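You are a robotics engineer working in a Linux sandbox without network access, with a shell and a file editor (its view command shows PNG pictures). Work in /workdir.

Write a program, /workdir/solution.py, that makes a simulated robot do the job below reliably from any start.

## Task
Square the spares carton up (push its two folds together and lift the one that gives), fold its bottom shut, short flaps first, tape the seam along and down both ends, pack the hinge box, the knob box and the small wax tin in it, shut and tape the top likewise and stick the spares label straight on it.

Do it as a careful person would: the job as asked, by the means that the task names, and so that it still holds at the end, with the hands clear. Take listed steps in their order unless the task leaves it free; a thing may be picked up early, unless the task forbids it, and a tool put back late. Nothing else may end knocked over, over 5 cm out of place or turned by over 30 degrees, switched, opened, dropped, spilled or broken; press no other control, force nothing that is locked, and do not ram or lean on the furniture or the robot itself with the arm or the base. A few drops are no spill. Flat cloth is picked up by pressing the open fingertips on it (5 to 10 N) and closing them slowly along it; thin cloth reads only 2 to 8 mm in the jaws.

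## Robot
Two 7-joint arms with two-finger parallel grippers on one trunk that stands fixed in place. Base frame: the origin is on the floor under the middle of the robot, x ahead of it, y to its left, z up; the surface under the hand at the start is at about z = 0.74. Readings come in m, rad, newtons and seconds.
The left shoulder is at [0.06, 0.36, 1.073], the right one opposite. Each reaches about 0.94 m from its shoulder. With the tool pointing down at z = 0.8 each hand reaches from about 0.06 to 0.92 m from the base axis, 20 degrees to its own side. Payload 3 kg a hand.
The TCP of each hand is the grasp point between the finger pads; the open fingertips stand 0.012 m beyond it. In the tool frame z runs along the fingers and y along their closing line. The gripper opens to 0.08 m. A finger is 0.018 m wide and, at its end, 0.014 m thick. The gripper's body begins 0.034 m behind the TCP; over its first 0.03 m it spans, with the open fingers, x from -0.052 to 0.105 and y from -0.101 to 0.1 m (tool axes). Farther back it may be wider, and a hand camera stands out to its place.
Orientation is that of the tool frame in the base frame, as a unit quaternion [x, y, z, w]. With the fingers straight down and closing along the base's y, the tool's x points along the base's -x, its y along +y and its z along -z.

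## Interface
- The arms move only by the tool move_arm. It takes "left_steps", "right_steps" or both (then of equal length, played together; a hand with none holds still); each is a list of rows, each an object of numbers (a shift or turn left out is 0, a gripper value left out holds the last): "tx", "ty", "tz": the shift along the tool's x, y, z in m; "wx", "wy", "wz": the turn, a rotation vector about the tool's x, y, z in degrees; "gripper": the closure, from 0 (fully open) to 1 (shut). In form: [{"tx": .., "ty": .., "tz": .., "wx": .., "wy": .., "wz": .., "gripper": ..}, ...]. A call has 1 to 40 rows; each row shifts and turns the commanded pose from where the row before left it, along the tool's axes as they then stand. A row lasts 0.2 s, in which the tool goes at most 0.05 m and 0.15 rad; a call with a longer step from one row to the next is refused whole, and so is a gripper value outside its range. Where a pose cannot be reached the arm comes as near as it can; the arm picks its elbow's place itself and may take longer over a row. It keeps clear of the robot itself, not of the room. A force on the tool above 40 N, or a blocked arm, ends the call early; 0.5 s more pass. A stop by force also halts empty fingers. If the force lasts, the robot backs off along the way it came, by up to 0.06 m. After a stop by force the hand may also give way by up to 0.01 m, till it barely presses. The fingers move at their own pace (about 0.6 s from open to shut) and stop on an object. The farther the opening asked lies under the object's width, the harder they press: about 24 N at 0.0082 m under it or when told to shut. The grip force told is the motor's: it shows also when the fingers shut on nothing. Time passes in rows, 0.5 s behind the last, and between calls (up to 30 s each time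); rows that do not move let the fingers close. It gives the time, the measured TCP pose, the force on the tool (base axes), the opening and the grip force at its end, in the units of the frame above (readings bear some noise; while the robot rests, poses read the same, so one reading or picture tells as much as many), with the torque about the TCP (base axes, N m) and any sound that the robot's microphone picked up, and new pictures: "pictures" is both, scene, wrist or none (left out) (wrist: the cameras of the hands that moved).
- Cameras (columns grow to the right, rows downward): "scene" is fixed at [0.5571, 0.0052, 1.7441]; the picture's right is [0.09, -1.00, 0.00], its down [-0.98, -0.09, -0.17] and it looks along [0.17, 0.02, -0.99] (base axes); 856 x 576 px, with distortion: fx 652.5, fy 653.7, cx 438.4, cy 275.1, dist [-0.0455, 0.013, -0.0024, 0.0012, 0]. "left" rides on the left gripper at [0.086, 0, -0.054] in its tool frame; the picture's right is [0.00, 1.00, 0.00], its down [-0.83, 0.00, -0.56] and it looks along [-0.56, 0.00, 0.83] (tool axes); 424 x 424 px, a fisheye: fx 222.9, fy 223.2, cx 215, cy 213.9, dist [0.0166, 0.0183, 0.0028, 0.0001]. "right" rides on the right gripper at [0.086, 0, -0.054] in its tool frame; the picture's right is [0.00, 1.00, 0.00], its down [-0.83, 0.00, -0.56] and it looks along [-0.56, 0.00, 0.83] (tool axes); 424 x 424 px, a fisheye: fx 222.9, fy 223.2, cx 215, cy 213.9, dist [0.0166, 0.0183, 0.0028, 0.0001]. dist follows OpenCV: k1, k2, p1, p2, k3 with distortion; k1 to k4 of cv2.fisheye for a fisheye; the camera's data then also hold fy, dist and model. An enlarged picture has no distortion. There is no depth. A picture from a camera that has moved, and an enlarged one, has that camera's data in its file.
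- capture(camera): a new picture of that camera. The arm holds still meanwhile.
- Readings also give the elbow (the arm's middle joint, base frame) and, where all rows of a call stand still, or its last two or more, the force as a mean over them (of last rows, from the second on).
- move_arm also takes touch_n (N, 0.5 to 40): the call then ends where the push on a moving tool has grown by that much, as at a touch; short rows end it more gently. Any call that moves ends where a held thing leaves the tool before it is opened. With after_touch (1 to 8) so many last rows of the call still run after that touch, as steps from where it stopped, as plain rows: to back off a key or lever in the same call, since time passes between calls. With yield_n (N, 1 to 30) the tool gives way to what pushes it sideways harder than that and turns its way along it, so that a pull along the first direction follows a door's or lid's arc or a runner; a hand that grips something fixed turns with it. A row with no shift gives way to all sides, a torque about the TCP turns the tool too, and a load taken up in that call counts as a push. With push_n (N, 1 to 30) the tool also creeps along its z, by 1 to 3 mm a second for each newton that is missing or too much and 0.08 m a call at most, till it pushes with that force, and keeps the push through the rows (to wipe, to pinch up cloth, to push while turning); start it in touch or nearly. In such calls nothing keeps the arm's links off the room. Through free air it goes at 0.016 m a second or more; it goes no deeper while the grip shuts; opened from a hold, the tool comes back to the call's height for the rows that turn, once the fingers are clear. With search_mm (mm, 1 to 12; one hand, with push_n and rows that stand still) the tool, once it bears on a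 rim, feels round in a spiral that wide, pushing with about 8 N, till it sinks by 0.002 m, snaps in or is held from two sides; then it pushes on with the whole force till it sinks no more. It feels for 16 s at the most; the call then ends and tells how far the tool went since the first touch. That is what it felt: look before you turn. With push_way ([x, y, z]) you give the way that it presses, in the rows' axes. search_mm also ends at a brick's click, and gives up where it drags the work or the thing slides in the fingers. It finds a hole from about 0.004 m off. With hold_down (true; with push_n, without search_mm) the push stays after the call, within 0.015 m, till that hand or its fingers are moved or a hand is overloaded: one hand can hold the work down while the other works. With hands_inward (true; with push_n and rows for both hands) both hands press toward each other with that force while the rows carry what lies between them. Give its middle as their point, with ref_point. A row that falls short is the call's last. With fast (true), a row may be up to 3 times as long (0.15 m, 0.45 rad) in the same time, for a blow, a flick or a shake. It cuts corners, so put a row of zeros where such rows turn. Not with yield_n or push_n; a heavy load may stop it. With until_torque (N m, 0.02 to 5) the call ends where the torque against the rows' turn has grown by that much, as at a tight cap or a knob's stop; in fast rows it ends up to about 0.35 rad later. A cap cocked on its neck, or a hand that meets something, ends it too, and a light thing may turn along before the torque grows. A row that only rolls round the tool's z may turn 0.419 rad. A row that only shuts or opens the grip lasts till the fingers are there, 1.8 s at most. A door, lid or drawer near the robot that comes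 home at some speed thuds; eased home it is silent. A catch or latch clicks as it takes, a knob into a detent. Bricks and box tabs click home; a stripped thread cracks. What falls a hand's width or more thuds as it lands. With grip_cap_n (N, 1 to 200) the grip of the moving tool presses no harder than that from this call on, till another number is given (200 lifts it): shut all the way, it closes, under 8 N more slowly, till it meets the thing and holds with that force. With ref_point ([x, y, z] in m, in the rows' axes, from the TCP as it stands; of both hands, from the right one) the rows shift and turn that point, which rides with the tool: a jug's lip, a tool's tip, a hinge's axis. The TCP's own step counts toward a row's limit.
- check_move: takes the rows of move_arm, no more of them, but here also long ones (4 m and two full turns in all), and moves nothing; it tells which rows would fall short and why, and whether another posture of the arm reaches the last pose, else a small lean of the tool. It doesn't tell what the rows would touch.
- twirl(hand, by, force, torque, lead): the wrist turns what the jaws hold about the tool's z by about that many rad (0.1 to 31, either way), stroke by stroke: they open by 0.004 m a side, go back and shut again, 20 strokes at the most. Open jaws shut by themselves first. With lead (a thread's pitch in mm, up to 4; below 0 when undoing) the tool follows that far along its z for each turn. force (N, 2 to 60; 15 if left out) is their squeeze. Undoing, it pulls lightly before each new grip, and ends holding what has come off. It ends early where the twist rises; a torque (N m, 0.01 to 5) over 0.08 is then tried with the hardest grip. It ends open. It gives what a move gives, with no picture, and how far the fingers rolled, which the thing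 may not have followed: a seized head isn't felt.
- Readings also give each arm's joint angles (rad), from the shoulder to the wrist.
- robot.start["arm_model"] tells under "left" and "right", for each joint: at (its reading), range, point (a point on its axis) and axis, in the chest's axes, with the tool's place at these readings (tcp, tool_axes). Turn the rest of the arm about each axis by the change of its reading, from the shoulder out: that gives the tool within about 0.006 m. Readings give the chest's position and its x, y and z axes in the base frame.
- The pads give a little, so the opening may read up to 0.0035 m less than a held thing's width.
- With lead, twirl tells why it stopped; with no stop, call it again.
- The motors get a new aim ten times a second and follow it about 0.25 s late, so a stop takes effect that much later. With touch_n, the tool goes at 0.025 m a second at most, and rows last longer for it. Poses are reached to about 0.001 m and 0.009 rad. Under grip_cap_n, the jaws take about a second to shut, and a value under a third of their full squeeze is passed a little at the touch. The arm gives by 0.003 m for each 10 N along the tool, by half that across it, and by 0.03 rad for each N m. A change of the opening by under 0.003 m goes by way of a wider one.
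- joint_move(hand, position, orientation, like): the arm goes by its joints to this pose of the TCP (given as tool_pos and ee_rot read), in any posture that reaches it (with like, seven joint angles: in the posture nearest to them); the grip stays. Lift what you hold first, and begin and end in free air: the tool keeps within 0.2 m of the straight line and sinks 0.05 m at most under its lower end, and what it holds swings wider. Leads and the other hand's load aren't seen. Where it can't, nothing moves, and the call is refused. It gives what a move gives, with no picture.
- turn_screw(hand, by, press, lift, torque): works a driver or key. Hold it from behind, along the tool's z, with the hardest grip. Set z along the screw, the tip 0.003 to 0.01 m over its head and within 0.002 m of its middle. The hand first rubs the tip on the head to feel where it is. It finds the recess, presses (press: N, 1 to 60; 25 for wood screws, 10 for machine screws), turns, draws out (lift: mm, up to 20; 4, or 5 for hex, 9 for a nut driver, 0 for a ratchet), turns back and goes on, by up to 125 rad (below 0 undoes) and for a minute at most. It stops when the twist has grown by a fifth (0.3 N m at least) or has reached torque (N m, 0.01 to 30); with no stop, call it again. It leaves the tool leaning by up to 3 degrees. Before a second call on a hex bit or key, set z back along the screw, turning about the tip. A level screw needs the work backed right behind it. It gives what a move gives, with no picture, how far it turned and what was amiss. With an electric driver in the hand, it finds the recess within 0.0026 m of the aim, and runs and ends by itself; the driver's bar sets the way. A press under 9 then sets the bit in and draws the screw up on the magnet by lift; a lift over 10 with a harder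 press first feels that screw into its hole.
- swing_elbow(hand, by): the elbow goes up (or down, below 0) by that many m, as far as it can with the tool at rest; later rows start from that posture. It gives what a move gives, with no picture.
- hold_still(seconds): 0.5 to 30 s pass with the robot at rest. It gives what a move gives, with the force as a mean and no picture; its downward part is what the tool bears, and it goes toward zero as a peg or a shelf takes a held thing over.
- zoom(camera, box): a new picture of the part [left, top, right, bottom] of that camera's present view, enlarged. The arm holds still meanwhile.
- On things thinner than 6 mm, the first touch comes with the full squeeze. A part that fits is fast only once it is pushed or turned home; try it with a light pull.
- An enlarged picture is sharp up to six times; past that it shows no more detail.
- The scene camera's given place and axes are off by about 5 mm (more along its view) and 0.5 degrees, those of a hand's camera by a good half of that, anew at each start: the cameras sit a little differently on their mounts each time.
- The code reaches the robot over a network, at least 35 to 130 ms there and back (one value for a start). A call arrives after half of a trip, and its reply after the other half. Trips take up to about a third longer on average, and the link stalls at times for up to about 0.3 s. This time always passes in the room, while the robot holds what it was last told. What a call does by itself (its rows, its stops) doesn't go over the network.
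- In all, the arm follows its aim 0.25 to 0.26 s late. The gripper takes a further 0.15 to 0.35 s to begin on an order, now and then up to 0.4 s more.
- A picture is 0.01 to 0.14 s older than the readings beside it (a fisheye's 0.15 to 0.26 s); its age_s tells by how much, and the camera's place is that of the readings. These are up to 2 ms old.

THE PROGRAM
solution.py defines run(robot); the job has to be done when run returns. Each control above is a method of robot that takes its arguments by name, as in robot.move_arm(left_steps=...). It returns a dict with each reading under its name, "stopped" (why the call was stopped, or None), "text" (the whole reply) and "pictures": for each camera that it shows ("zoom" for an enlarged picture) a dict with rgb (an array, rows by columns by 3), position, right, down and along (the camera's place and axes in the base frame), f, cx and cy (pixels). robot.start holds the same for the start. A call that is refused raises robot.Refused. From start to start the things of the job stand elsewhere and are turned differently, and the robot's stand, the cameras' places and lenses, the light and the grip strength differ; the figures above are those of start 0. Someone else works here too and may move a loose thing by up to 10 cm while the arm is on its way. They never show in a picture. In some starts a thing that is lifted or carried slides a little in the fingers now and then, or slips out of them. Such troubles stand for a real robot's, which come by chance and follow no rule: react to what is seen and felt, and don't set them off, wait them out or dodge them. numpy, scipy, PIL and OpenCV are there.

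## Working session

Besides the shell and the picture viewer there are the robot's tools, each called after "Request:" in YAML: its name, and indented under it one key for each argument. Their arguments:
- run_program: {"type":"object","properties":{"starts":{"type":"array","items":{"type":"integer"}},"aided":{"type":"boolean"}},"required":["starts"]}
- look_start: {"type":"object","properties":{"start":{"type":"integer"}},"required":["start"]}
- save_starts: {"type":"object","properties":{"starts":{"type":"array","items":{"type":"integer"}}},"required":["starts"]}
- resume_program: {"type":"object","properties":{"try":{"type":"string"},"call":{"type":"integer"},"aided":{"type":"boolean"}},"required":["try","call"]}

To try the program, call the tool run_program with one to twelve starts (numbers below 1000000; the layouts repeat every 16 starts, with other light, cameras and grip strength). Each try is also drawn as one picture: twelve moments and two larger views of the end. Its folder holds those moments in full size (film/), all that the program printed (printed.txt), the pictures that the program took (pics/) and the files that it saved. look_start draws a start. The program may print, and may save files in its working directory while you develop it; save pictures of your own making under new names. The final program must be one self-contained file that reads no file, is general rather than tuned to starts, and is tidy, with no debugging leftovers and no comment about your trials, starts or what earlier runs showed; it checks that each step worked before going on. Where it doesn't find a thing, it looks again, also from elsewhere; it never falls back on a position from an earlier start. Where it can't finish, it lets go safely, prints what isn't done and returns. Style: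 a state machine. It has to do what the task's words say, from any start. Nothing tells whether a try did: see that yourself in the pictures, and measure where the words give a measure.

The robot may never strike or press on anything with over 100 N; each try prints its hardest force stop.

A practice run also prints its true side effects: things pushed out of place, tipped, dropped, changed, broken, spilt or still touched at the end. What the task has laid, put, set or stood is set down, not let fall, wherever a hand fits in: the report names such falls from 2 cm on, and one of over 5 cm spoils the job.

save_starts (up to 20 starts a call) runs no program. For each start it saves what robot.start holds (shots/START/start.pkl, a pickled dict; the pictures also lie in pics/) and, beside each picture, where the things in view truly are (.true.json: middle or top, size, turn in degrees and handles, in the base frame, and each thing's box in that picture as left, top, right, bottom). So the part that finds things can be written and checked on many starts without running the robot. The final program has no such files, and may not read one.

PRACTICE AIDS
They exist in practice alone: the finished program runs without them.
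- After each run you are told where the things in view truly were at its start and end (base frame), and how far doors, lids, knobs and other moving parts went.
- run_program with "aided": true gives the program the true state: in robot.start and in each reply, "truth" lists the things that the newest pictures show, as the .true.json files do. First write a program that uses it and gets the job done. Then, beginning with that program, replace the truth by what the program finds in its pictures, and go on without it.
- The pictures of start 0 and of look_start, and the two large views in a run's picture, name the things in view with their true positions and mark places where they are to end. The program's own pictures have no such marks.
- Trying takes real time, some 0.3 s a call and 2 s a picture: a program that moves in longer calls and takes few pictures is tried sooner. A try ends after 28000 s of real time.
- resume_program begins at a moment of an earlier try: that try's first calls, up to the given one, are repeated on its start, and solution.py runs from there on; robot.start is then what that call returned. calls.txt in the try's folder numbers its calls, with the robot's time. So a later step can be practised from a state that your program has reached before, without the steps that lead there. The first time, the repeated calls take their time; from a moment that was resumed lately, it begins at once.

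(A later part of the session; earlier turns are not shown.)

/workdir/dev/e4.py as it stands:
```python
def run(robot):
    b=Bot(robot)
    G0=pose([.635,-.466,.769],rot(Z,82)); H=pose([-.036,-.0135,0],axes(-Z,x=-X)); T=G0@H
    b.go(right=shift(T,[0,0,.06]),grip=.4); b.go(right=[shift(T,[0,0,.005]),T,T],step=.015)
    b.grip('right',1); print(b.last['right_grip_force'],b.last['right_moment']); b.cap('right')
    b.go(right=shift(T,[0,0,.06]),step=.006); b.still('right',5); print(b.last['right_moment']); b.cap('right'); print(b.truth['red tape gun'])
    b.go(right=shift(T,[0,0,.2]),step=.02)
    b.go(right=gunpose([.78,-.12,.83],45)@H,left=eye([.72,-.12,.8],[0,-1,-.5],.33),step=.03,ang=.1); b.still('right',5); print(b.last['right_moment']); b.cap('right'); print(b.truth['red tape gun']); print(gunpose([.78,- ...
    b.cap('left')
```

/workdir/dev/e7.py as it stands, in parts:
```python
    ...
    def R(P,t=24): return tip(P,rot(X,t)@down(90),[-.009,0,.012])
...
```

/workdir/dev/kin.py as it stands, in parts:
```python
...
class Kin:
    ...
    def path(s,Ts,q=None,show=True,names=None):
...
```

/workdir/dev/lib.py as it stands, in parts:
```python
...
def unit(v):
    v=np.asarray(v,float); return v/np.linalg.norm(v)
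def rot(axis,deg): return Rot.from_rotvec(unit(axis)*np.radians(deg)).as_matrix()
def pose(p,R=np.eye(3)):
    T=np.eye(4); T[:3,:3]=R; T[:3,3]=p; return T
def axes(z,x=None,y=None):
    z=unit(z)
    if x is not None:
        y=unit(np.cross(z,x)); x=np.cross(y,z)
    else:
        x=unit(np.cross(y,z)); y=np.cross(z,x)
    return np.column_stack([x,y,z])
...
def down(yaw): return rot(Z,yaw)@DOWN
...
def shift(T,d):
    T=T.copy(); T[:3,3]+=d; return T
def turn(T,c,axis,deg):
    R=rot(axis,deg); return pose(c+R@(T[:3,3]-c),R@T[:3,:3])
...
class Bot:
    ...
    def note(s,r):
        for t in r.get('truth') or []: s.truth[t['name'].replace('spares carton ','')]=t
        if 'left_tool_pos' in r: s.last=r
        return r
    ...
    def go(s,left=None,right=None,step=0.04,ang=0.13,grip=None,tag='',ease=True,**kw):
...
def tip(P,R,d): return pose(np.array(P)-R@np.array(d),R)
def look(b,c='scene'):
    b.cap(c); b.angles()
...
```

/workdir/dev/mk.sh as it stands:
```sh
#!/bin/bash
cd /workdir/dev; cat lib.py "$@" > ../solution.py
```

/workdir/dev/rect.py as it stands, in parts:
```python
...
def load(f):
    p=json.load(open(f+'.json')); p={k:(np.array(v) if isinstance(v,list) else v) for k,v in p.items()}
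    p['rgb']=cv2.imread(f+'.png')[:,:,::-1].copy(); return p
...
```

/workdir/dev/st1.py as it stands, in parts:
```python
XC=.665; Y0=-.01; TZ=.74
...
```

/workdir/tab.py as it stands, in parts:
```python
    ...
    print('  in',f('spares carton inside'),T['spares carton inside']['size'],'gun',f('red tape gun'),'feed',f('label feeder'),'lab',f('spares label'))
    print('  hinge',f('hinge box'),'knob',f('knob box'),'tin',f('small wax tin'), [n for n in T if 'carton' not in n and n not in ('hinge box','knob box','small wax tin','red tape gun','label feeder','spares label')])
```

```bash
cd /workdir
cd dev; cat > c1.py <<'E'
import json,glob,pickle,numpy as np
from lib import *
def truth(n):
    T={}
    for f in glob.glob(f'/workdir/shots/{n}/pics/*.true.json'):
        d=json.load(open(f))
        for t in (d if isinstance(d,list) else d.get('things',d)): T[t['name'].replace('spares carton ','')]=t
    return T
def corners(t):
    s=t['size']; R=rot(Z,t['yaw']); return np.array([np.array(t['centre'])+R@[a*s[0]/2,b*s[1]/2,0] for a in(-1,1) for b in(-1,1)])
if __name__=='__main__':
  for n in range(16):
    T=truth(n); i=T['inside']; R=rot(Z,i['yaw']+90); c=np.array(i['top'])+R@[0,-.08,0]
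    g=T['red tape gun']; Rg=rot(Z,g['yaw']); gp=np.array([np.array(g['centre'])+Rg@p for p in ([.1535,-.05,0],[.128,-.02,0],[.08,.04,0])])
    s=f"{n:2d} c {c[:2].round(3)} yaw {i['yaw']+90:4.0f} gun ymax {gp[:,1].max():.3f} x{gp[gp[:,1].argmax(),0]:.2f} "
    for k in ('hinge box','knob box','small wax tin'):
        P=corners(T[k]) if k!='small wax tin' else np.array([np.array(T[k]['centre'])+[a*.028,b*.028,0] for a in(-1,1) for b in(-1,1)])
        s+=f" | x {P[:,0].min():.2f}-{P[:,0].max():.2f} dy {P[:,1].min()-gp[:,1].max():.3f}"
    print(s)
E
python3 c1.py; python3 -c "
from kin import *
k=Kin('left'); print(k.lo,k.hi); print(k.P, k.T)"
```

```text
 0 c [0.654 0.076] yaw  -17 gun ymax -0.178 x0.68  | x 0.57-0.66 dy 0.458 | x 0.71-0.80 dy 0.481 | x 0.81-0.86 dy 0.048
 1 c [ 0.676 -0.203] yaw   17 gun ymax -0.417 x0.78  | x 0.70-0.79 dy 0.521 | x 0.53-0.62 dy 0.455 | x 0.87-0.93 dy 0.521
 2 c [0.608 0.159] yaw   11 gun ymax -0.158 x0.69  | x 0.76-0.87 dy 0.654 | x 0.61-0.67 dy 0.579 | x 0.88-0.94 dy 0.267
 3 c [ 0.655 -0.08 ] yaw    0 gun ymax -0.321 x0.71  | x 0.73-0.83 dy 0.572 | x 0.56-0.64 dy 0.562 | x 0.73-0.79 dy 0.475
 4 c [0.664 0.045] yaw  -12 gun ymax -0.243 x0.77  | x 0.72-0.83 dy 0.504 | x 0.64-0.69 dy 0.504 | x 0.89-0.95 dy 0.445
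 5 c [0.657 0.01 ] yaw    7 gun ymax -0.234 x0.73  | x 0.86-0.94 dy 0.324 | x 0.66-0.74 dy 0.514 | x 0.89-0.94 dy 0.576
 6 c [ 0.663 -0.016] yaw  -13 gun ymax -0.239 x0.82  | x 0.72-0.78 dy 0.544 | x 0.69-0.78 dy 0.435 | x 0.87-0.92 dy 0.427
 7 c [0.637 0.008] yaw    6 gun ymax -0.199 x0.68  | x 0.56-0.64 dy 0.567 | x 0.65-0.75 dy 0.462 | x 0.75-0.81 dy 0.607
 8 c [ 0.682 -0.149] yaw   -4 gun ymax -0.411 x0.74  | x 0.74-0.82 dy 0.491 | x 0.64-0.72 dy 0.497 | x 0.55-0.61 dy 0.662
 9 c [0.655 0.02 ] yaw    0 gun ymax -0.221 x0.71  | x 0.85-0.96 dy 0.419 | x 0.52-0.58 dy 0.449 | x 0.88-0.93 dy 0.281
10 c [ 0.693 -0.114] yaw   -6 gun ymax -0.355 x0.70  | x 0.77-0.88 dy 0.617 | x 0.61-0.70 dy 0.523 | x 0.73-0.79 dy 0.524
11 c [ 0.655 -0.08 ] yaw    0 gun ymax -0.321 x0.71  | x 0.68-0.73 dy 0.531 | x 0.54-0.61 dy 0.486 | x 0.81-0.86 dy 0.516
12 c [0.655 0.02 ] yaw    0 gun ymax -0.221 x0.71  | x 0.66-0.73 dy 0.556 | x 0.85-0.93 dy 0.441 | x 0.82-0.87 dy 0.568
13 c [ 0.685 -0.069] yaw   10 gun ymax -0.330 x0.72  | x 0.88-0.93 dy 0.543 | x 0.63-0.73 dy 0.491 | x 0.58-0.63 dy 0.652
14 c [0.639 0.06 ] yaw  -11 gun ymax -0.182 x0.79  | x 0.63-0.71 dy 0.509 | x 0.55-0.60 dy 0.496 | x 0.78-0.84 dy 0.548
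15 c [ 0.615 -0.132] yaw  -18 gun ymax -0.356 x0.75  | x 0.68-0.78 dy 0.573 | x 0.74-0.84 dy 0.458 | x 0.84-0.90 dy 0.372
[-2.8623 -1.7279 -2.8623  0.1047 -2.8623 -0.576  -3.6477] [2.8623 1.7279 2.8623 3.0369 2.8623 3.1241 2.0769]
[[0.0599 0.36   1.0728]
 [0.0599 0.36   1.0728]
 [0.0759 0.3596 1.3884]
 [0.1583 0.3572 1.3842]
 [0.5154 0.3471 1.221 ]
 [0.5154 0.3471 1.221 ]
 [0.6034 0.3446 1.114 ]] [[-1.      0.0001  0.      0.6034]
 [ 0.0001  1.      0.      0.3446]
 [ 0.      0.     -1.      1.014 ]
 [ 0.      0.      0.      1.    ]]
```

```bash
cd /workdir/dev; cat > k2.py <<'E'
from kin import *
kl=Kin('left'); kr=Kin('right')
for yc in (-.2,0,.16):
  for pitch in (15,30):
    th=25
    P=np.array([.515,yc+.09,.79]); R0=axes(X,x=[0,-np.cos(np.radians(th)),np.sin(np.radians(th))])
    G=pose(P,rot(Y,pitch)@R0)
    Ts=[pose([.6,yc+.19,.85],down(90)),pose([.45,yc+.09,.95],rot(Y,50)@R0),shift(G,[-.06,0,.02]),G]
    for a in (30,60,90):
        T=turn(pose(P,R0),np.array([.76,0,.74]),Y,a); T=shift(T,[-.1*a/90,0,0]); Ts.append(T)
    print(yc,pitch); kl.path(Ts)
E
python3 k2.py
```

```text
-0.2 15
0 [ 0.6  -0.01  0.85] q [ 1.41  0.92 -0.95  1.74  0.89  0.98  1.66] m0.41 j7 e0.000/0.000 elbow [0.17 0.09 1.23]
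1 [ 0.45 -0.11  0.95] q [ 2.35  1.56 -1.53  2.14  1.4   0.85  2.08] m0.00 j7 e0.066/0.067 elbow [-0.1   0.08  1.07]
2 [ 0.46 -0.11  0.81] q [ 2.49  1.73 -1.15  2.09  1.37  0.22  2.08] m0.00 j2 e0.215/0.215 elbow [-0.14  0.11  0.99]
3 [ 0.52 -0.11  0.79] q [ 2.27  1.73 -1.19  1.94  1.38  0.14  2.08] m0.00 j2 e0.194/0.203 elbow [-0.08  0.07  0.99]
4 [ 0.54 -0.11  0.91] q [ 2.16  1.73 -1.37  1.97  1.49  0.43  2.08] m0.00 j2 e0.089/0.149 elbow [-0.04  0.06  1.01]
5 [ 0.61 -0.11  0.98] q [ 1.81  1.39 -1.52  1.68  1.31  0.98  2.08] m0.00 j7 e0.029/0.053 elbow [0.07 0.04 1.13]
6 [ 0.71 -0.11  0.98] q [ 0.92  1.3  -1.2   0.52  1.12  1.63  2.08] m0.00 j7 e0.119/0.113 elbow [0.31 0.16 1.13]
-0.2 30
0 [ 0.6  -0.01  0.85] q [ 1.41  0.92 -0.95  1.74  0.89  0.98  1.66] m0.41 j7 e0.000/0.000 elbow [0.17 0.09 1.23]
1 [ 0.45 -0.11  0.95] q [ 2.35  1.56 -1.53  2.14  1.4   0.85  2.08] m0.00 j7 e0.066/0.067 elbow [-0.1   0.08  1.07]
2 [ 0.46 -0.11  0.81] q [ 2.38  1.73 -1.18  2.06  1.46  0.35  2.08] m0.00 j2 e0.149/0.149 elbow [-0.11  0.09  0.99]
3 [ 0.52 -0.11  0.79] q [ 2.17  1.73 -1.17  1.91  1.46  0.27  2.08] m0.00 j2 e0.129/0.138 elbow [-0.05  0.06  0.99]
4 [ 0.54 -0.11  0.91] q [ 2.16  1.73 -1.37  1.97  1.49  0.43  2.08] m0.00 j2 e0.089/0.113 elbow [-0.04  0.06  1.01]
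5 [ 0.61 -0.11  0.98] q [ 1.81  1.39 -1.52  1.68  1.31  0.98  2.08] m0.00 j7 e0.029/0.053 elbow [0.07 0.04 1.13]
6 [ 0.71 -0.11  0.98] q [ 0.92  1.3  -1.2   0.52  1.12  1.63  2.08] m0.00 j7 e0.119/0.113 elbow [0.31 0.16 1.13]
0 15
0 [0.6  0.19 0.85] q [ 1.05  0.54 -0.74  2.13  0.58  0.68  1.48] m0.59 j7 e0.000/0.000 elbow [0.21 0.2  1.31]
1 [0.45 0.09 0.95] q [ 2.43  0.95 -1.45  2.62  1.49  0.29  1.79] m0.29 j7 e0.000/0.000 elbow [-0.08  0.13  1.25]
2 [0.46 0.09 0.81] q [ 2.43  1.73 -0.95  2.24  2.72 -0.03  1.47] m0.00 j2 e0.042/0.041 elbow [-0.13  0.11  0.98]
3 [0.52 0.09 0.79] q [ 2.25  1.73 -1.03  2.09  2.86  0.01  1.27] m0.00 j2 e0.079/0.079 elbow [-0.08  0.08  0.98]
4 [0.54 0.09 0.91] q [ 2.08  1.33 -1.23  2.27  2.46  0.17  1.09] m0.39 j2 e0.000/0.011 elbow [-0.03  0.05  1.12]
5 [0.61 0.09 0.98] q [ 1.86  1.03 -1.45  2.16  1.31  0.68  1.73] m0.35 j7 e0.000/0.000 elbow [0.06 0.07 1.23]
6 [0.71 0.09 0.98] q [ 1.25  1.17 -1.43  1.42  1.15  1.5   1.88] m0.19 j7 e0.000/0.000 elbow [0.23 0.11 1.19]
0 30
0 [0.6  0.19 0.85] q [ 1.05  0.54 -0.74  2.13  0.58  0.68  1.48] m0.59 j7 e0.000/0.000 elbow [0.21 0.2  1.31]
1 [0.45 0.09 0.95] q [ 2.43  0.95 -1.45  2.62  1.49  0.29  1.79] m0.29 j7 e0.000/0.000 elbow [-0.08  0.13  1.25]
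2 [0.46 0.09 0.81] q [ 2.3   1.53 -1.01  2.33  2.63  0.13  1.28] m0.20 j2 e0.000/0.000 elbow [-0.1   0.08  1.04]
3 [0.52 0.09 0.79] q [ 2.12  1.61 -1.04  2.17  2.69  0.17  1.18] m0.12 j2 e0.000/0.000 elbow [-0.04  0.06  1.02]
4 [0.54 0.09 0.91] q [ 2.08  1.33 -1.23  2.27  2.46  0.17  1.09] m0.39 j2 e0.000/0.000 elbow [-0.03  0.05  1.12]
5 [0.61 0.09 0.98] q [ 1.86  1.03 -1.45  2.16  1.31  0.68  1.73] m0.35 j7 e0.000/0.000 elbow [0.06 0.07 1.23]
6 [0.71 0.09 0.98] q [ 1.25  1.17 -1.43  1.42  1.15  1.5   1.88] m0.19 j7 e0.000/0.000 elbow [0.23 0.11 1.19]
0.16 15
0 [0.6  0.35 0.85] q [ 0.58  0.4  -0.54  2.25  0.38  0.58  1.33] m0.75 j7 e0.000/0.000 elbow [0.24 0.29 1.34]
1 [0.45 0.25 0.95] q [ 2.39  0.66 -1.69  2.77  2.02  0.17  0.86] m0.26 j4 e0.000/0.000 elbow [-0.02  0.17  1.33]
2 [0.46 0.25 0.81] q [ 2.77  1.73 -0.59  2.6   2.86  0.27  1.6 ] m0.00 j2 e0.144/0.144 elbow [-0.2   0.21  0.96]
3 [0.52 0.25 0.79] q [ 2.52  1.73 -0.76  2.48  2.86  0.36  1.26] m0.00 j2 e0.187/0.190 elbow [-0.15  0.14  0.96]
4 [0.54 0.25 0.91] q [ 2.    1.32 -1.31  2.58  2.77  0.53  0.64] m0.09 j5 e0.000/0.091 elbow [0.   0.04 1.13]
5 [0.61 0.25 0.98] q [ 1.73  0.75 -1.47  2.35  1.35  0.52  1.33] m0.69 j4 e0.000/0.000 elbow [0.11 0.13 1.3 ]
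6 [0.71 0.25 0.98] q [ 1.17  1.06 -1.42  1.65  1.06  1.4   1.61] m0.47 j7 e0.000/0.000 elbow [0.25 0.13 1.22]
0.16 30
0 [0.6  0.35 0.85] q [ 0.58  0.4  -0.54  2.25  0.38  0.58  1.33] m0.75 j7 e0.000/0.000 elbow [0.24 0.29 1.34]
1 [0.45 0.25 0.95] q [ 2.39  0.66 -1.69  2.77  2.02  0.17  0.86] m0.26 j4 e0.000/0.000 elbow [-0.02  0.17  1.33]
2 [0.46 0.25 0.81] q [ 2.4   1.71 -0.89  2.67  2.86  0.51  1.15] m0.00 j5 e0.037/0.040 elbow [-0.12  0.11  0.98]
3 [0.52 0.25 0.79] q [ 2.14  1.73 -0.98  2.5   2.86  0.55  0.98] m0.00 j2 e0.049/0.046 elbow [-0.05  0.07  0.98]
4 [0.54 0.25 0.91] q [ 2.    1.32 -1.31  2.58  2.77  0.53  0.64] m0.09 j5 e0.000/0.027 elbow [0.   0.04 1.13]
5 [0.61 0.25 0.98] q [ 1.73  0.75 -1.47  2.35  1.35  0.52  1.33] m0.69 j4 e0.000/0.000 elbow [0.11 0.13 1.3 ]
6 [0.71 0.25 0.98] q [ 1.17  1.06 -1.42  1.65  1.06  1.4   1.61] m0.47 j7 e0.000/0.000 elbow [0.25 0.13 1.22]
```

```bash
cd /workdir/dev; cat > k3.py <<'E'
from kin import *
kl=Kin('left'); kr=Kin('right')
def sq(s,c,rho,tau,half=.0835):
    # s=+1 left; rho=0: camera up; tilt tau towards the camera side
    R=rot(Y,rho)@rot(X,s*tau)@axes(-s*Y,x=Z)
    return tip(np.array(c)+[0,s*half,0],R,[.009*np.sign(tau),0,.012])
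for yc in (-.14,.2):
  for s,k in ((1,kl),(-1,kr)):
    print('stand',yc,s)
    k.path([pose([.64,yc+s*.15,1.0],down(90*s)),sq(s,[.64,yc,.89],-90,22),sq(s,[.62,yc,.96],-45,22),sq(s,[.64,yc*.6,.87],0,22)])
for yc in (-.08,.1):
  for s,k in ((1,kl),(-1,kr)):
   for d in (-1,1):
    print('flip',yc,s,d)
    k.path([pose([.64,yc+s*.15,1.0],down(90*s)),sq(s,[.64,yc,1.0],0,22,.15),sq(s,[.64,yc,1.0],d*90,0,.15),sq(s,[.64,yc,.85],d*180,-35),sq(s,[.62,yc,.94],d*180,0),sq(s,[.62,yc,.94],d*90,0),sq(s,[.62,yc,.94],0,0),sq(s,[.64,yc,.815],0,22)])
E
python3 k3.py | cut -c1-150
```

```text
stand -0.14 1
0 [0.64 0.01 1.  ] q [ 1.31  0.7  -0.98  1.59  0.61  1.19  1.77] m0.31 j7 e0.000/0.000 elbow [0.19 0.15 1.29]
1 [ 0.64 -0.04  0.89] q [ 0.39  0.69  0.05  1.93  2.3   1.18 -1.21] m0.56 j5 e0.000/0.000 elbow [0.3  0.26 1.26]
2 [ 0.62 -0.04  0.96] q [ 0.12  0.49  0.4   1.98  1.94  0.75 -0.24] m0.92 j5 e0.000/0.000 elbow [0.27 0.3  1.32]
3 [0.64 0.01 0.87] q [-0.01  0.72  0.4   1.84  1.41  0.88  0.7 ] m1.01 j2 e0.000/0.000 elbow [0.33 0.33 1.26]
stand -0.14 -1
0 [ 0.64 -0.29  1.  ] q [ 0.54  0.2  -0.44  2.02  0.11  0.94  1.62] m0.46 j7 e0.000/0.000 elbow [ 0.19 -0.32  1.37]
1 [ 0.64 -0.24  0.89] q [-0.09  0.6  -0.03  2.13  1.82  1.48 -1.16] m0.91 j4 e0.000/0.000 elbow [ 0.3  -0.39  1.29]
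2 [ 0.62 -0.24  0.96] q [-0.11  0.32  0.03  2.22  1.57  1.23 -0.19] m0.82 j4 e0.000/0.000 elbow [ 0.24 -0.38  1.35]
3 [ 0.64 -0.18  0.87] q [-0.06  0.61  0.09  1.95  1.33  1.2   0.63] m1.09 j4 e0.000/0.000 elbow [ 0.31 -0.37  1.28]
stand 0.2 1
0 [0.64 0.35 1.  ] q [ 0.33  0.18 -0.33  2.04  0.07  0.93  1.54] m0.54 j7 e0.000/0.000 elbow [0.19 0.34 1.37]
1 [0.64 0.3  0.89] q [-0.26  0.61  0.02  2.09  1.69  1.5  -1.14] m0.95 j4 e0.000/0.000 elbow [0.3  0.42 1.28]
2 [0.62 0.3  0.96] q [-0.25  0.34  0.04  2.19  1.46  1.3  -0.18] m0.85 j4 e0.000/0.000 elbow [0.24 0.4  1.34]
3 [0.64 0.22 0.87] q [-0.13  0.61  0.1   1.95  1.28  1.23  0.63] m1.09 j4 e0.000/0.000 elbow [0.31 0.38 1.28]
stand 0.2 -1
0 [0.64 0.05 1.  ] q [ 1.36  0.91 -1.12  1.39  0.82  1.34  1.79] m0.29 j7 e0.000/0.000 elbow [ 0.19 -0.11  1.24]
1 [0.64 0.1  0.89] q [ 0.43  0.75  0.12  1.81  2.36  1.08 -1.24] m0.50 j5 e0.000/0.000 elbow [ 0.31 -0.24  1.25]
2 [0.62 0.1  0.96] q [ 0.1   0.61  0.56  1.84  1.96  0.6  -0.28] m0.90 j5 e0.000/0.000 elbow [ 0.29 -0.29  1.29]
3 [0.64 0.02 0.87] q [-0.04  0.78  0.52  1.79  1.37  0.78  0.73] m0.95 j2 e0.000/0.000 elbow [ 0.33 -0.33  1.25]
flip -0.08 1 -1
0 [0.64 0.07 1.  ] q [ 1.19  0.52 -0.85  1.74  0.44  1.08  1.77] m0.31 j7 e0.000/0.000 elbow [0.19 0.19 1.32]
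1 [0.64 0.08 1.  ] q [ 0.74  0.44 -0.61  1.97  1.59  1.36  0.85] m1.07 j4 e0.000/0.000 elbow [0.24 0.26 1.33]
2 [0.64 0.08 1.  ] q [ 0.37  0.51 -0.27  1.97  1.76  1.58 -0.88] m1.07 j4 e0.000/0.000 elbow [0.28 0.3  1.31]
3 [0.64 0.02 0.85] q [ 0.47  0.66 -0.1   1.84  1.48  0.92 -2.33] m1.07 j2 e0.000/0.000 elbow [0.29 0.25 1.27]
4 [0.62 0.02 0.94] q [ 0.11  0.61  0.17  1.94  1.73  1.35 -2.58] m1.07 j7 e0.000/0.000 elbow [0.3  0.32 1.28]
5 [0.62 0.02 0.94] q [-0.12  0.66  0.44  1.94  1.62  1.23 -1.02] m1.07 j2 e0.000/0.000 elbow [0.31 0.36 1.28]
6 [0.62 0.02 0.94] q [-0.28  0.72  0.62  1.94  1.54  1.13  0.55] m1.01 j2 e0.000/0.000 elbow [0.32 0.39 1.27]
7 [0.64 0.02 0.81] q [-0.09  0.87  0.49  1.79  1.35  0.81  0.64] m0.86 j2 e0.000/0.000 elbow [0.35 0.35 1.22]
flip -0.08 1 1
0 [0.64 0.07 1.  ] q [ 1.19  0.52 -0.85  1.74  0.44  1.08  1.77] m0.31 j7 e0.000/0.000 elbow [0.19 0.19 1.32]
1 [0.64 0.08 1.  ] q [ 0.74  0.44 -0.61  1.97  1.59  1.36  0.85] m1.07 j4 e0.000/0.000 elbow [0.24 0.26 1.33]
2 [0.64 0.08 1.  ] q [0.05 0.49 0.09 1.96 1.65 1.45 2.08] m0.00 j7 e0.052/0.054 elbow [0.28 0.34 1.31]
3 [0.64 0.02 0.85] q [ 0.51  0.66 -0.15  1.84  1.51  0.94  2.08] m0.00 j7 e0.562/0.570 elbow [0.29 0.24 1.27]
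4 [0.62 0.02 0.94] q [-0.06  0.64  0.37  1.94  1.65  1.26  2.08] m0.00 j7 e0.486/0.540 elbow [0.31 0.35 1.28]
5 [0.62 0.02 0.94] q [-0.26  0.71  0.6   1.94  1.55  1.14  2.08] m0.00 j7 e0.014/0.426 elbow [0.32 0.38 1.27]
6 [0.62 0.02 0.94] q [-0.36  0.75  0.71  1.94  1.49  1.07  0.56] m0.97 j2 e0.000/0.000 elbow [0.32 0.4  1.26]
7 [0.64 0.02 0.81] q [-0.13  0.89  0.54  1.79  1.32  0.78  0.64] m0.84 j2 e0.000/0.000 elbow [0.35 0.36 1.22]
flip -0.08 -1 -1
0 [ 0.64 -0.23  1.  ] q [ 0.73  0.24 -0.54  1.98  0.15  0.95  1.69] m0.39 j7 e0.000/0.000 elbow [ 0.2  -0.29  1.36]
1 [ 0.64 -0.24  1.  ] q [ 0.33  0.4  -0.49  1.98  1.35  1.51  0.78] m1.05 j4 e0.000/0.000 elbow [ 0.25 -0.33  1.34]
2 [ 0.64 -0.24  1.  ] q [ 0.06  0.51 -0.26  1.95  1.52  1.77 -0.89] m1.09 j4 e0.000/0.000 elbow [ 0.29 -0.37  1.31]
3 [ 0.64 -0.18  0.85] q [ 0.2   0.58 -0.12  1.97  1.31  1.07 -2.44] m1.07 j4 e0.000/0.000 elbow [ 0.3  -0.32  1.29]
4 [ 0.62 -0.18  0.94] q [-0.11  0.57  0.08  2.01  1.51  1.56 -2.58] m1.02 j4 e0.000/0.000 elbow [ 0.3  -0.38  1.3 ]
5 [ 0.62 -0.18  0.94] q [-0.21  0.57  0.19  2.01  1.47  1.52 -1.  ] m1.02 j4 e0.000/0.000 elbow [ 0.3  -0.4   1.29]
6 [ 0.62 -0.18  0.94] q [-0.28  0.58  0.27  2.02  1.44  1.48  0.57] m1.02 j4 e0.000/0.000 elbow [ 0.3  -0.41  1.29]
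7 [ 0.64 -0.18  0.81] q [-0.15  0.75  0.21  1.9   1.3   1.12  0.57] m0.98 j2 e0.000/0.000 elbow [ 0.33 -0.38  1.25]
flip -0.08 -1 1
0 [ 0.64 -0.23  1.  ] q [ 0.73  0.24 -0.54  1.98  0.15  0.95  1.69] m0.39 j7 e0.000/0.000 elbow [ 0.2  -0.29  1.36]
1 [ 0.64 -0.24  1.  ] q [ 0.33  0.4  -0.49  1.98  1.35  1.51  0.78] m1.05 j4 e0.000/0.000 elbow [ 0.25 -0.33  1.34]
2 [ 0.64 -0.24  1.  ] q [ 0.16  0.53 -0.38  1.95  1.56  1.82  2.08] m0.00 j7 e0.051/0.051 elbow [ 0.29 -0.35  1.31]
3 [ 0.64 -0.18  0.85] q [ 0.64  0.68 -0.62  1.96  1.53  1.31  2.08] m0.00 j7 e0.520/0.523 elbow [ 0.29 -0.25  1.28]
4 [ 0.62 -0.18  0.94] q [ 0.19  0.58 -0.26  2.01  1.62  1.71  2.08] m0.00 j7 e0.488/0.509 elbow [ 0.3  -0.33  1.29]
5 [ 0.62 -0.18  0.94] q [ 0.01  0.57 -0.06  2.01  1.55  1.62  2.08] m0.00 j7 e0.017/0.429 elbow [ 0.3  -0.36  1.3 ]
6 [ 0.62 -0.18  0.94] q [-0.11  0.57  0.07  2.01  1.51  1.56  0.56] m1.02 j4 e0.000/0.000 elbow [ 0.3  -0.38  1.3 ]
7 [ 0.64 -0.18  0.81] q [-0.02  0.74  0.06  1.89  1.38  1.19  0.56] m0.99 j2 e0.000/0.000 elbow [ 0.33 -0.36  1.25]
flip 0.1 1 -1
0 [0.64 0.25 1.  ] q [ 0.58  0.22 -0.41  2.    0.1   0.95  1.69] m0.39 j7 e0.000/0.000 elbow [0.2  0.31 1.37]
1 [0.64 0.26 1.  ] q [ 0.21  0.39 -0.4   1.97  1.3   1.51  0.77] m1.06 j4 e0.000/0.000 elbow [0.25 0.35 1.34]
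2 [0.64 0.26 1.  ] q [-0.04  0.51 -0.19  1.94  1.47  1.77 -0.89] m1.10 j4 e0.000/0.000 elbow [0.29 0.38 1.31]
3 [0.64 0.2  0.85] q [ 0.1   0.57 -0.05  1.97  1.26  1.07 -2.44] m1.06 j4 e0.000/0.000 elbow [0.3  0.34 1.29]
4 [0.62 0.2  0.94] q [-0.21  0.57  0.14  2.01  1.45  1.55 -2.57] m1.03 j4 e0.000/0.000 elbow [0.3  0.4  1.29]
5 [0.62 0.2  0.94] q [-0.28  0.58  0.22  2.01  1.43  1.52 -1.  ] m1.03 j4 e0.000/0.000 elbow [0.3  0.41 1.29]
6 [0.62 0.2  0.94] q [-0.33  0.59  0.27  2.01  1.41  1.5   0.57] m1.03 j4 e0.000/0.000 elbow [0.3  0.42 1.29]
7 [0.64 0.2  0.81] q [-0.19  0.75  0.21  1.9   1.27  1.14  0.57] m0.98 j2 e0.000/0.000 elbow [0.33 0.39 1.25]
flip 0.1 1 1
0 [0.64 0.25 1.  ] q [ 0.58  0.22 -0.41  2.    0.1   0.95  1.69] m0.39 j7 e0.000/0.000 elbow [0.2  0.31 1.37]
1 [0.64 0.26 1.  ] q [ 0.21  0.39 -0.4   1.97  1.3   1.51  0.77] m1.06 j4 e0.000/0.000 elbow [0.25 0.35 1.34]
2 [0.64 0.26 1.  ] q [ 0.16  0.55 -0.41  1.93  1.55  1.86  2.08] m0.00 j7 e0.051/0.051 elbow [0.29 0.36 1.3 ]
3 [0.64 0.2  0.85] q [ 0.66  0.7  -0.69  1.96  1.53  1.37  2.08] m0.00 j7 e0.515/0.518 elbow [0.29 0.25 1.27]
4 [0.62 0.2  0.94] q [ 0.22  0.6  -0.33  2.01  1.62  1.76  2.08] m0.00 j7 e0.488/0.505 elbow [0.3  0.33 1.29]
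5 [0.62 0.2  0.94] q [ 0.06  0.57 -0.15  2.01  1.55  1.68  2.08] m0.00 j7 e0.016/0.429 elbow [0.3  0.36 1.29]
6 [0.62 0.2  0.94] q [-0.07  0.57 -0.02  2.01  1.51  1.62  0.56] m1.03 j4 e0.000/0.000 elbow [0.3  0.38 1.29]
7 [0.64 0.2  0.81] q [ 0.02  0.74 -0.02  1.89  1.38  1.25  0.55] m0.99 j2 e0.000/0.000 elbow [0.33 0.36 1.25]
flip 0.1 -1 -1
0 [ 0.64 -0.05  1.  ] q [ 1.3   0.63 -1.    1.69  0.57  1.15  1.72] m0.36 j7 e0.000/0.000 elbow [ 0.19 -0.16  1.3 ]
1 [ 0.64 -0.06  1.  ] q [ 0.82  0.47 -0.66  1.96  1.63  1.36  0.87] m1.08 j4 e0.000/0.000 elbow [ 0.23 -0.25  1.33]
2 [ 0.64 -0.06  1.  ] q [ 0.41  0.51 -0.27  1.95  1.79  1.56 -0.87] m1.07 j5 e0.000/0.000 elbow [ 0.27 -0.29  1.31]
3 [0.64 0.   0.85] q [ 0.5   0.67 -0.1   1.81  1.49  0.9  -2.31] m1.05 j2 e0.000/0.000 elbow [ 0.29 -0.24  1.27]
4 [0.62 0.   0.94] q [ 0.14  0.63  0.18  1.92  1.75  1.32 -2.57] m1.07 j7 e0.000/0.000 elbow [ 0.31 -0.31  1.28]
5 [0.62 0.   0.94] q [-0.12  0.68  0.48  1.92  1.63  1.18 -1.02] m1.05 j2 e0.000/0.000 elbow [ 0.32 -0.35  1.27]
6 [0.62 0.   0.94] q [-0.28  0.75  0.67  1.91  1.54  1.08  0.55] m0.98 j2 e0.000/0.000 elbow [ 0.33 -0.38  1.26]
7 [0.64 0.   0.81] q [-0.07  0.89  0.51  1.76  1.35  0.78  0.65] m0.84 j2 e0.000/0.000 elbow [ 0.35 -0.34  1.22]
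flip 0.1 -1 1
0 [ 0.64 -0.05  1.  ] q [ 1.3   0.63 -1.    1.69  0.57  1.15  1.72] m0.36 j7 e0.000/0.000 elbow [ 0.19 -0.16  1.3 ]
1 [ 0.64 -0.06  1.  ] q [ 0.82  0.47 -0.66  1.96  1.63  1.36  0.87] m1.08 j4 e0.000/0.000 elbow [ 0.23 -0.25  1.33]
2 [ 0.64 -0.06  1.  ] q [0.03 0.5  0.16 1.95 1.66 1.4  2.08] m0.00 j7 e0.052/0.054 elbow [ 0.28 -0.34  1.31]
3 [0.64 0.   0.85] q [ 0.52  0.67 -0.13  1.81  1.51  0.91  2.08] m0.00 j7 e0.568/0.576 elbow [ 0.29 -0.24  1.27]
4 [0.62 0.   0.94] q [-0.08  0.67  0.44  1.92  1.65  1.2   2.08] m0.00 j7 e0.485/0.544 elbow [ 0.32 -0.35  1.27]
5 [0.62 0.   0.94] q [-0.26  0.74  0.65  1.91  1.55  1.09  2.08] m0.00 j7 e0.013/0.426 elbow [ 0.33 -0.38  1.26]
6 [0.62 0.   0.94] q [-0.35  0.79  0.75  1.92  1.49  1.02  0.55] m0.94 j2 e0.000/0.000 elbow [ 0.33 -0.4   1.25]
7 [0.64 0.   0.81] q [-0.1   0.91  0.55  1.76  1.32  0.75  0.65] m0.82 j2 e0.000/0.000 elbow [ 0.35 -0.35  1.21]
```

```bash
cd /workdir/dev; cat > st2.py <<'E'
TZ=.74; XC=.645
def drag(b,c,yaw,yc):
    F=pose(c,rot(Z,yaw)); G=pose([XC,yc,c[2]])
    L=pose([0,.11,.012],down(90)); R=pose([0,-.11,.012],down(-90))
    L=pose([0,.135,.012],down(90)); R=pose([0,-.135,.012],down(-90))
    up=[0,0,.03]
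    b.go(left=shift(F@L,up),right=shift(F@R,up),grip=.5)
    b.go(left=shift(F@L,[0,0,-.006]),right=shift(F@R,[0,0,-.003]),step=.008,tag='press')
    b.go(left=shift(G@L,[0,0,-.006]),right=shift(G@R,[0,0,-.003]),step=.012,tag='drag')
    b.go(left=shift(G@L,up),right=shift(G@R,up),step=.02)
def edge(s,P,t): return tip(P,rot(X,-s*t)@down(90*s),[.009,0,.012])
def folds(yb,g,be,p=0,dz=0):
    B=np.array([XC,yb,TZ+.004+dz]); g,be=np.radians([g,be])
    A=B+.22*np.array([0,np.cos(g),np.sin(g)]); C=B+.16*np.array([0,-np.cos(be),np.sin(be)]); u=unit(C-A)
    return A+p*u,C-p*u
def open_up(b,yc):
    A=np.array([XC,yc+.19,TZ+.003]); C=np.array([XC,yc-.19,TZ+.0095])
    b.go(left=edge(1,A+[0,.012,.035],5),right=edge(-1,C+[0,-.012,.035],7),grip=.5)
    b.go(left=edge(1,A+[0,.012,0],5),right=edge(-1,C+[0,-.012,0],7),step=.008,tag='down')
    b.go(left=edge(1,A+[0,-.012,0],5),right=edge(-1,C+[0,.012,0],7),step=.004,tag='squeeze')
    b.go(left=edge(1,A+[0,-.013,.03],5),right=edge(-1,C+[0,.012,0],7),step=.004,tag='pop'); look(b)
    def seq(rows,tag):
        W=[(folds(yc+dy,g,be,p),tl,tr) for dy,g,be,p,tl,tr in rows]
        b.go(left=[edge(1,w[0][0],w[1]) for w in W],right=[edge(-1,w[0][1],w[2]) for w in W],step=.014,tag=tag); look(b)
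    seq([(-.03,11,6,.007,5,12),(-.02,16,12,.005,8,20),(0,24,18,.004,12,28),(.03,32,23,.003,16,35)],'55')
    seq([(.05,42,27,.002,20,40),(.08,54,31,.002,20,45),(.11,67,35,.002,20,50),(.14,79,39,.002,20,54)],'118')
    seq([(.14,79,be,.001,20,54) for be in (30,20,10)],'lower')
    A,C=folds(yc+.14,79,10)
    b.go(left=edge(1,A+[0,.06,0],20),step=.008,tag='left off'); look(b)
    b.go(right=edge(-1,C+[0,-.04,0],54),step=.006,tag='right off'); look(b); print(b.truth['inside'],b.truth['back wall'])
def run(robot):
    b=Bot(robot); i=b.truth['inside']; R=rot(Z,i['yaw']+90); c=np.array(i['top'])+R@[0,-.08,0]; c[2]=.7525
    yc=c[1]+.025
    drag(b,c,i['yaw']+90,yc); open_up(b,yc)
E
./mk.sh st2.py
```

```text
(no output)
```

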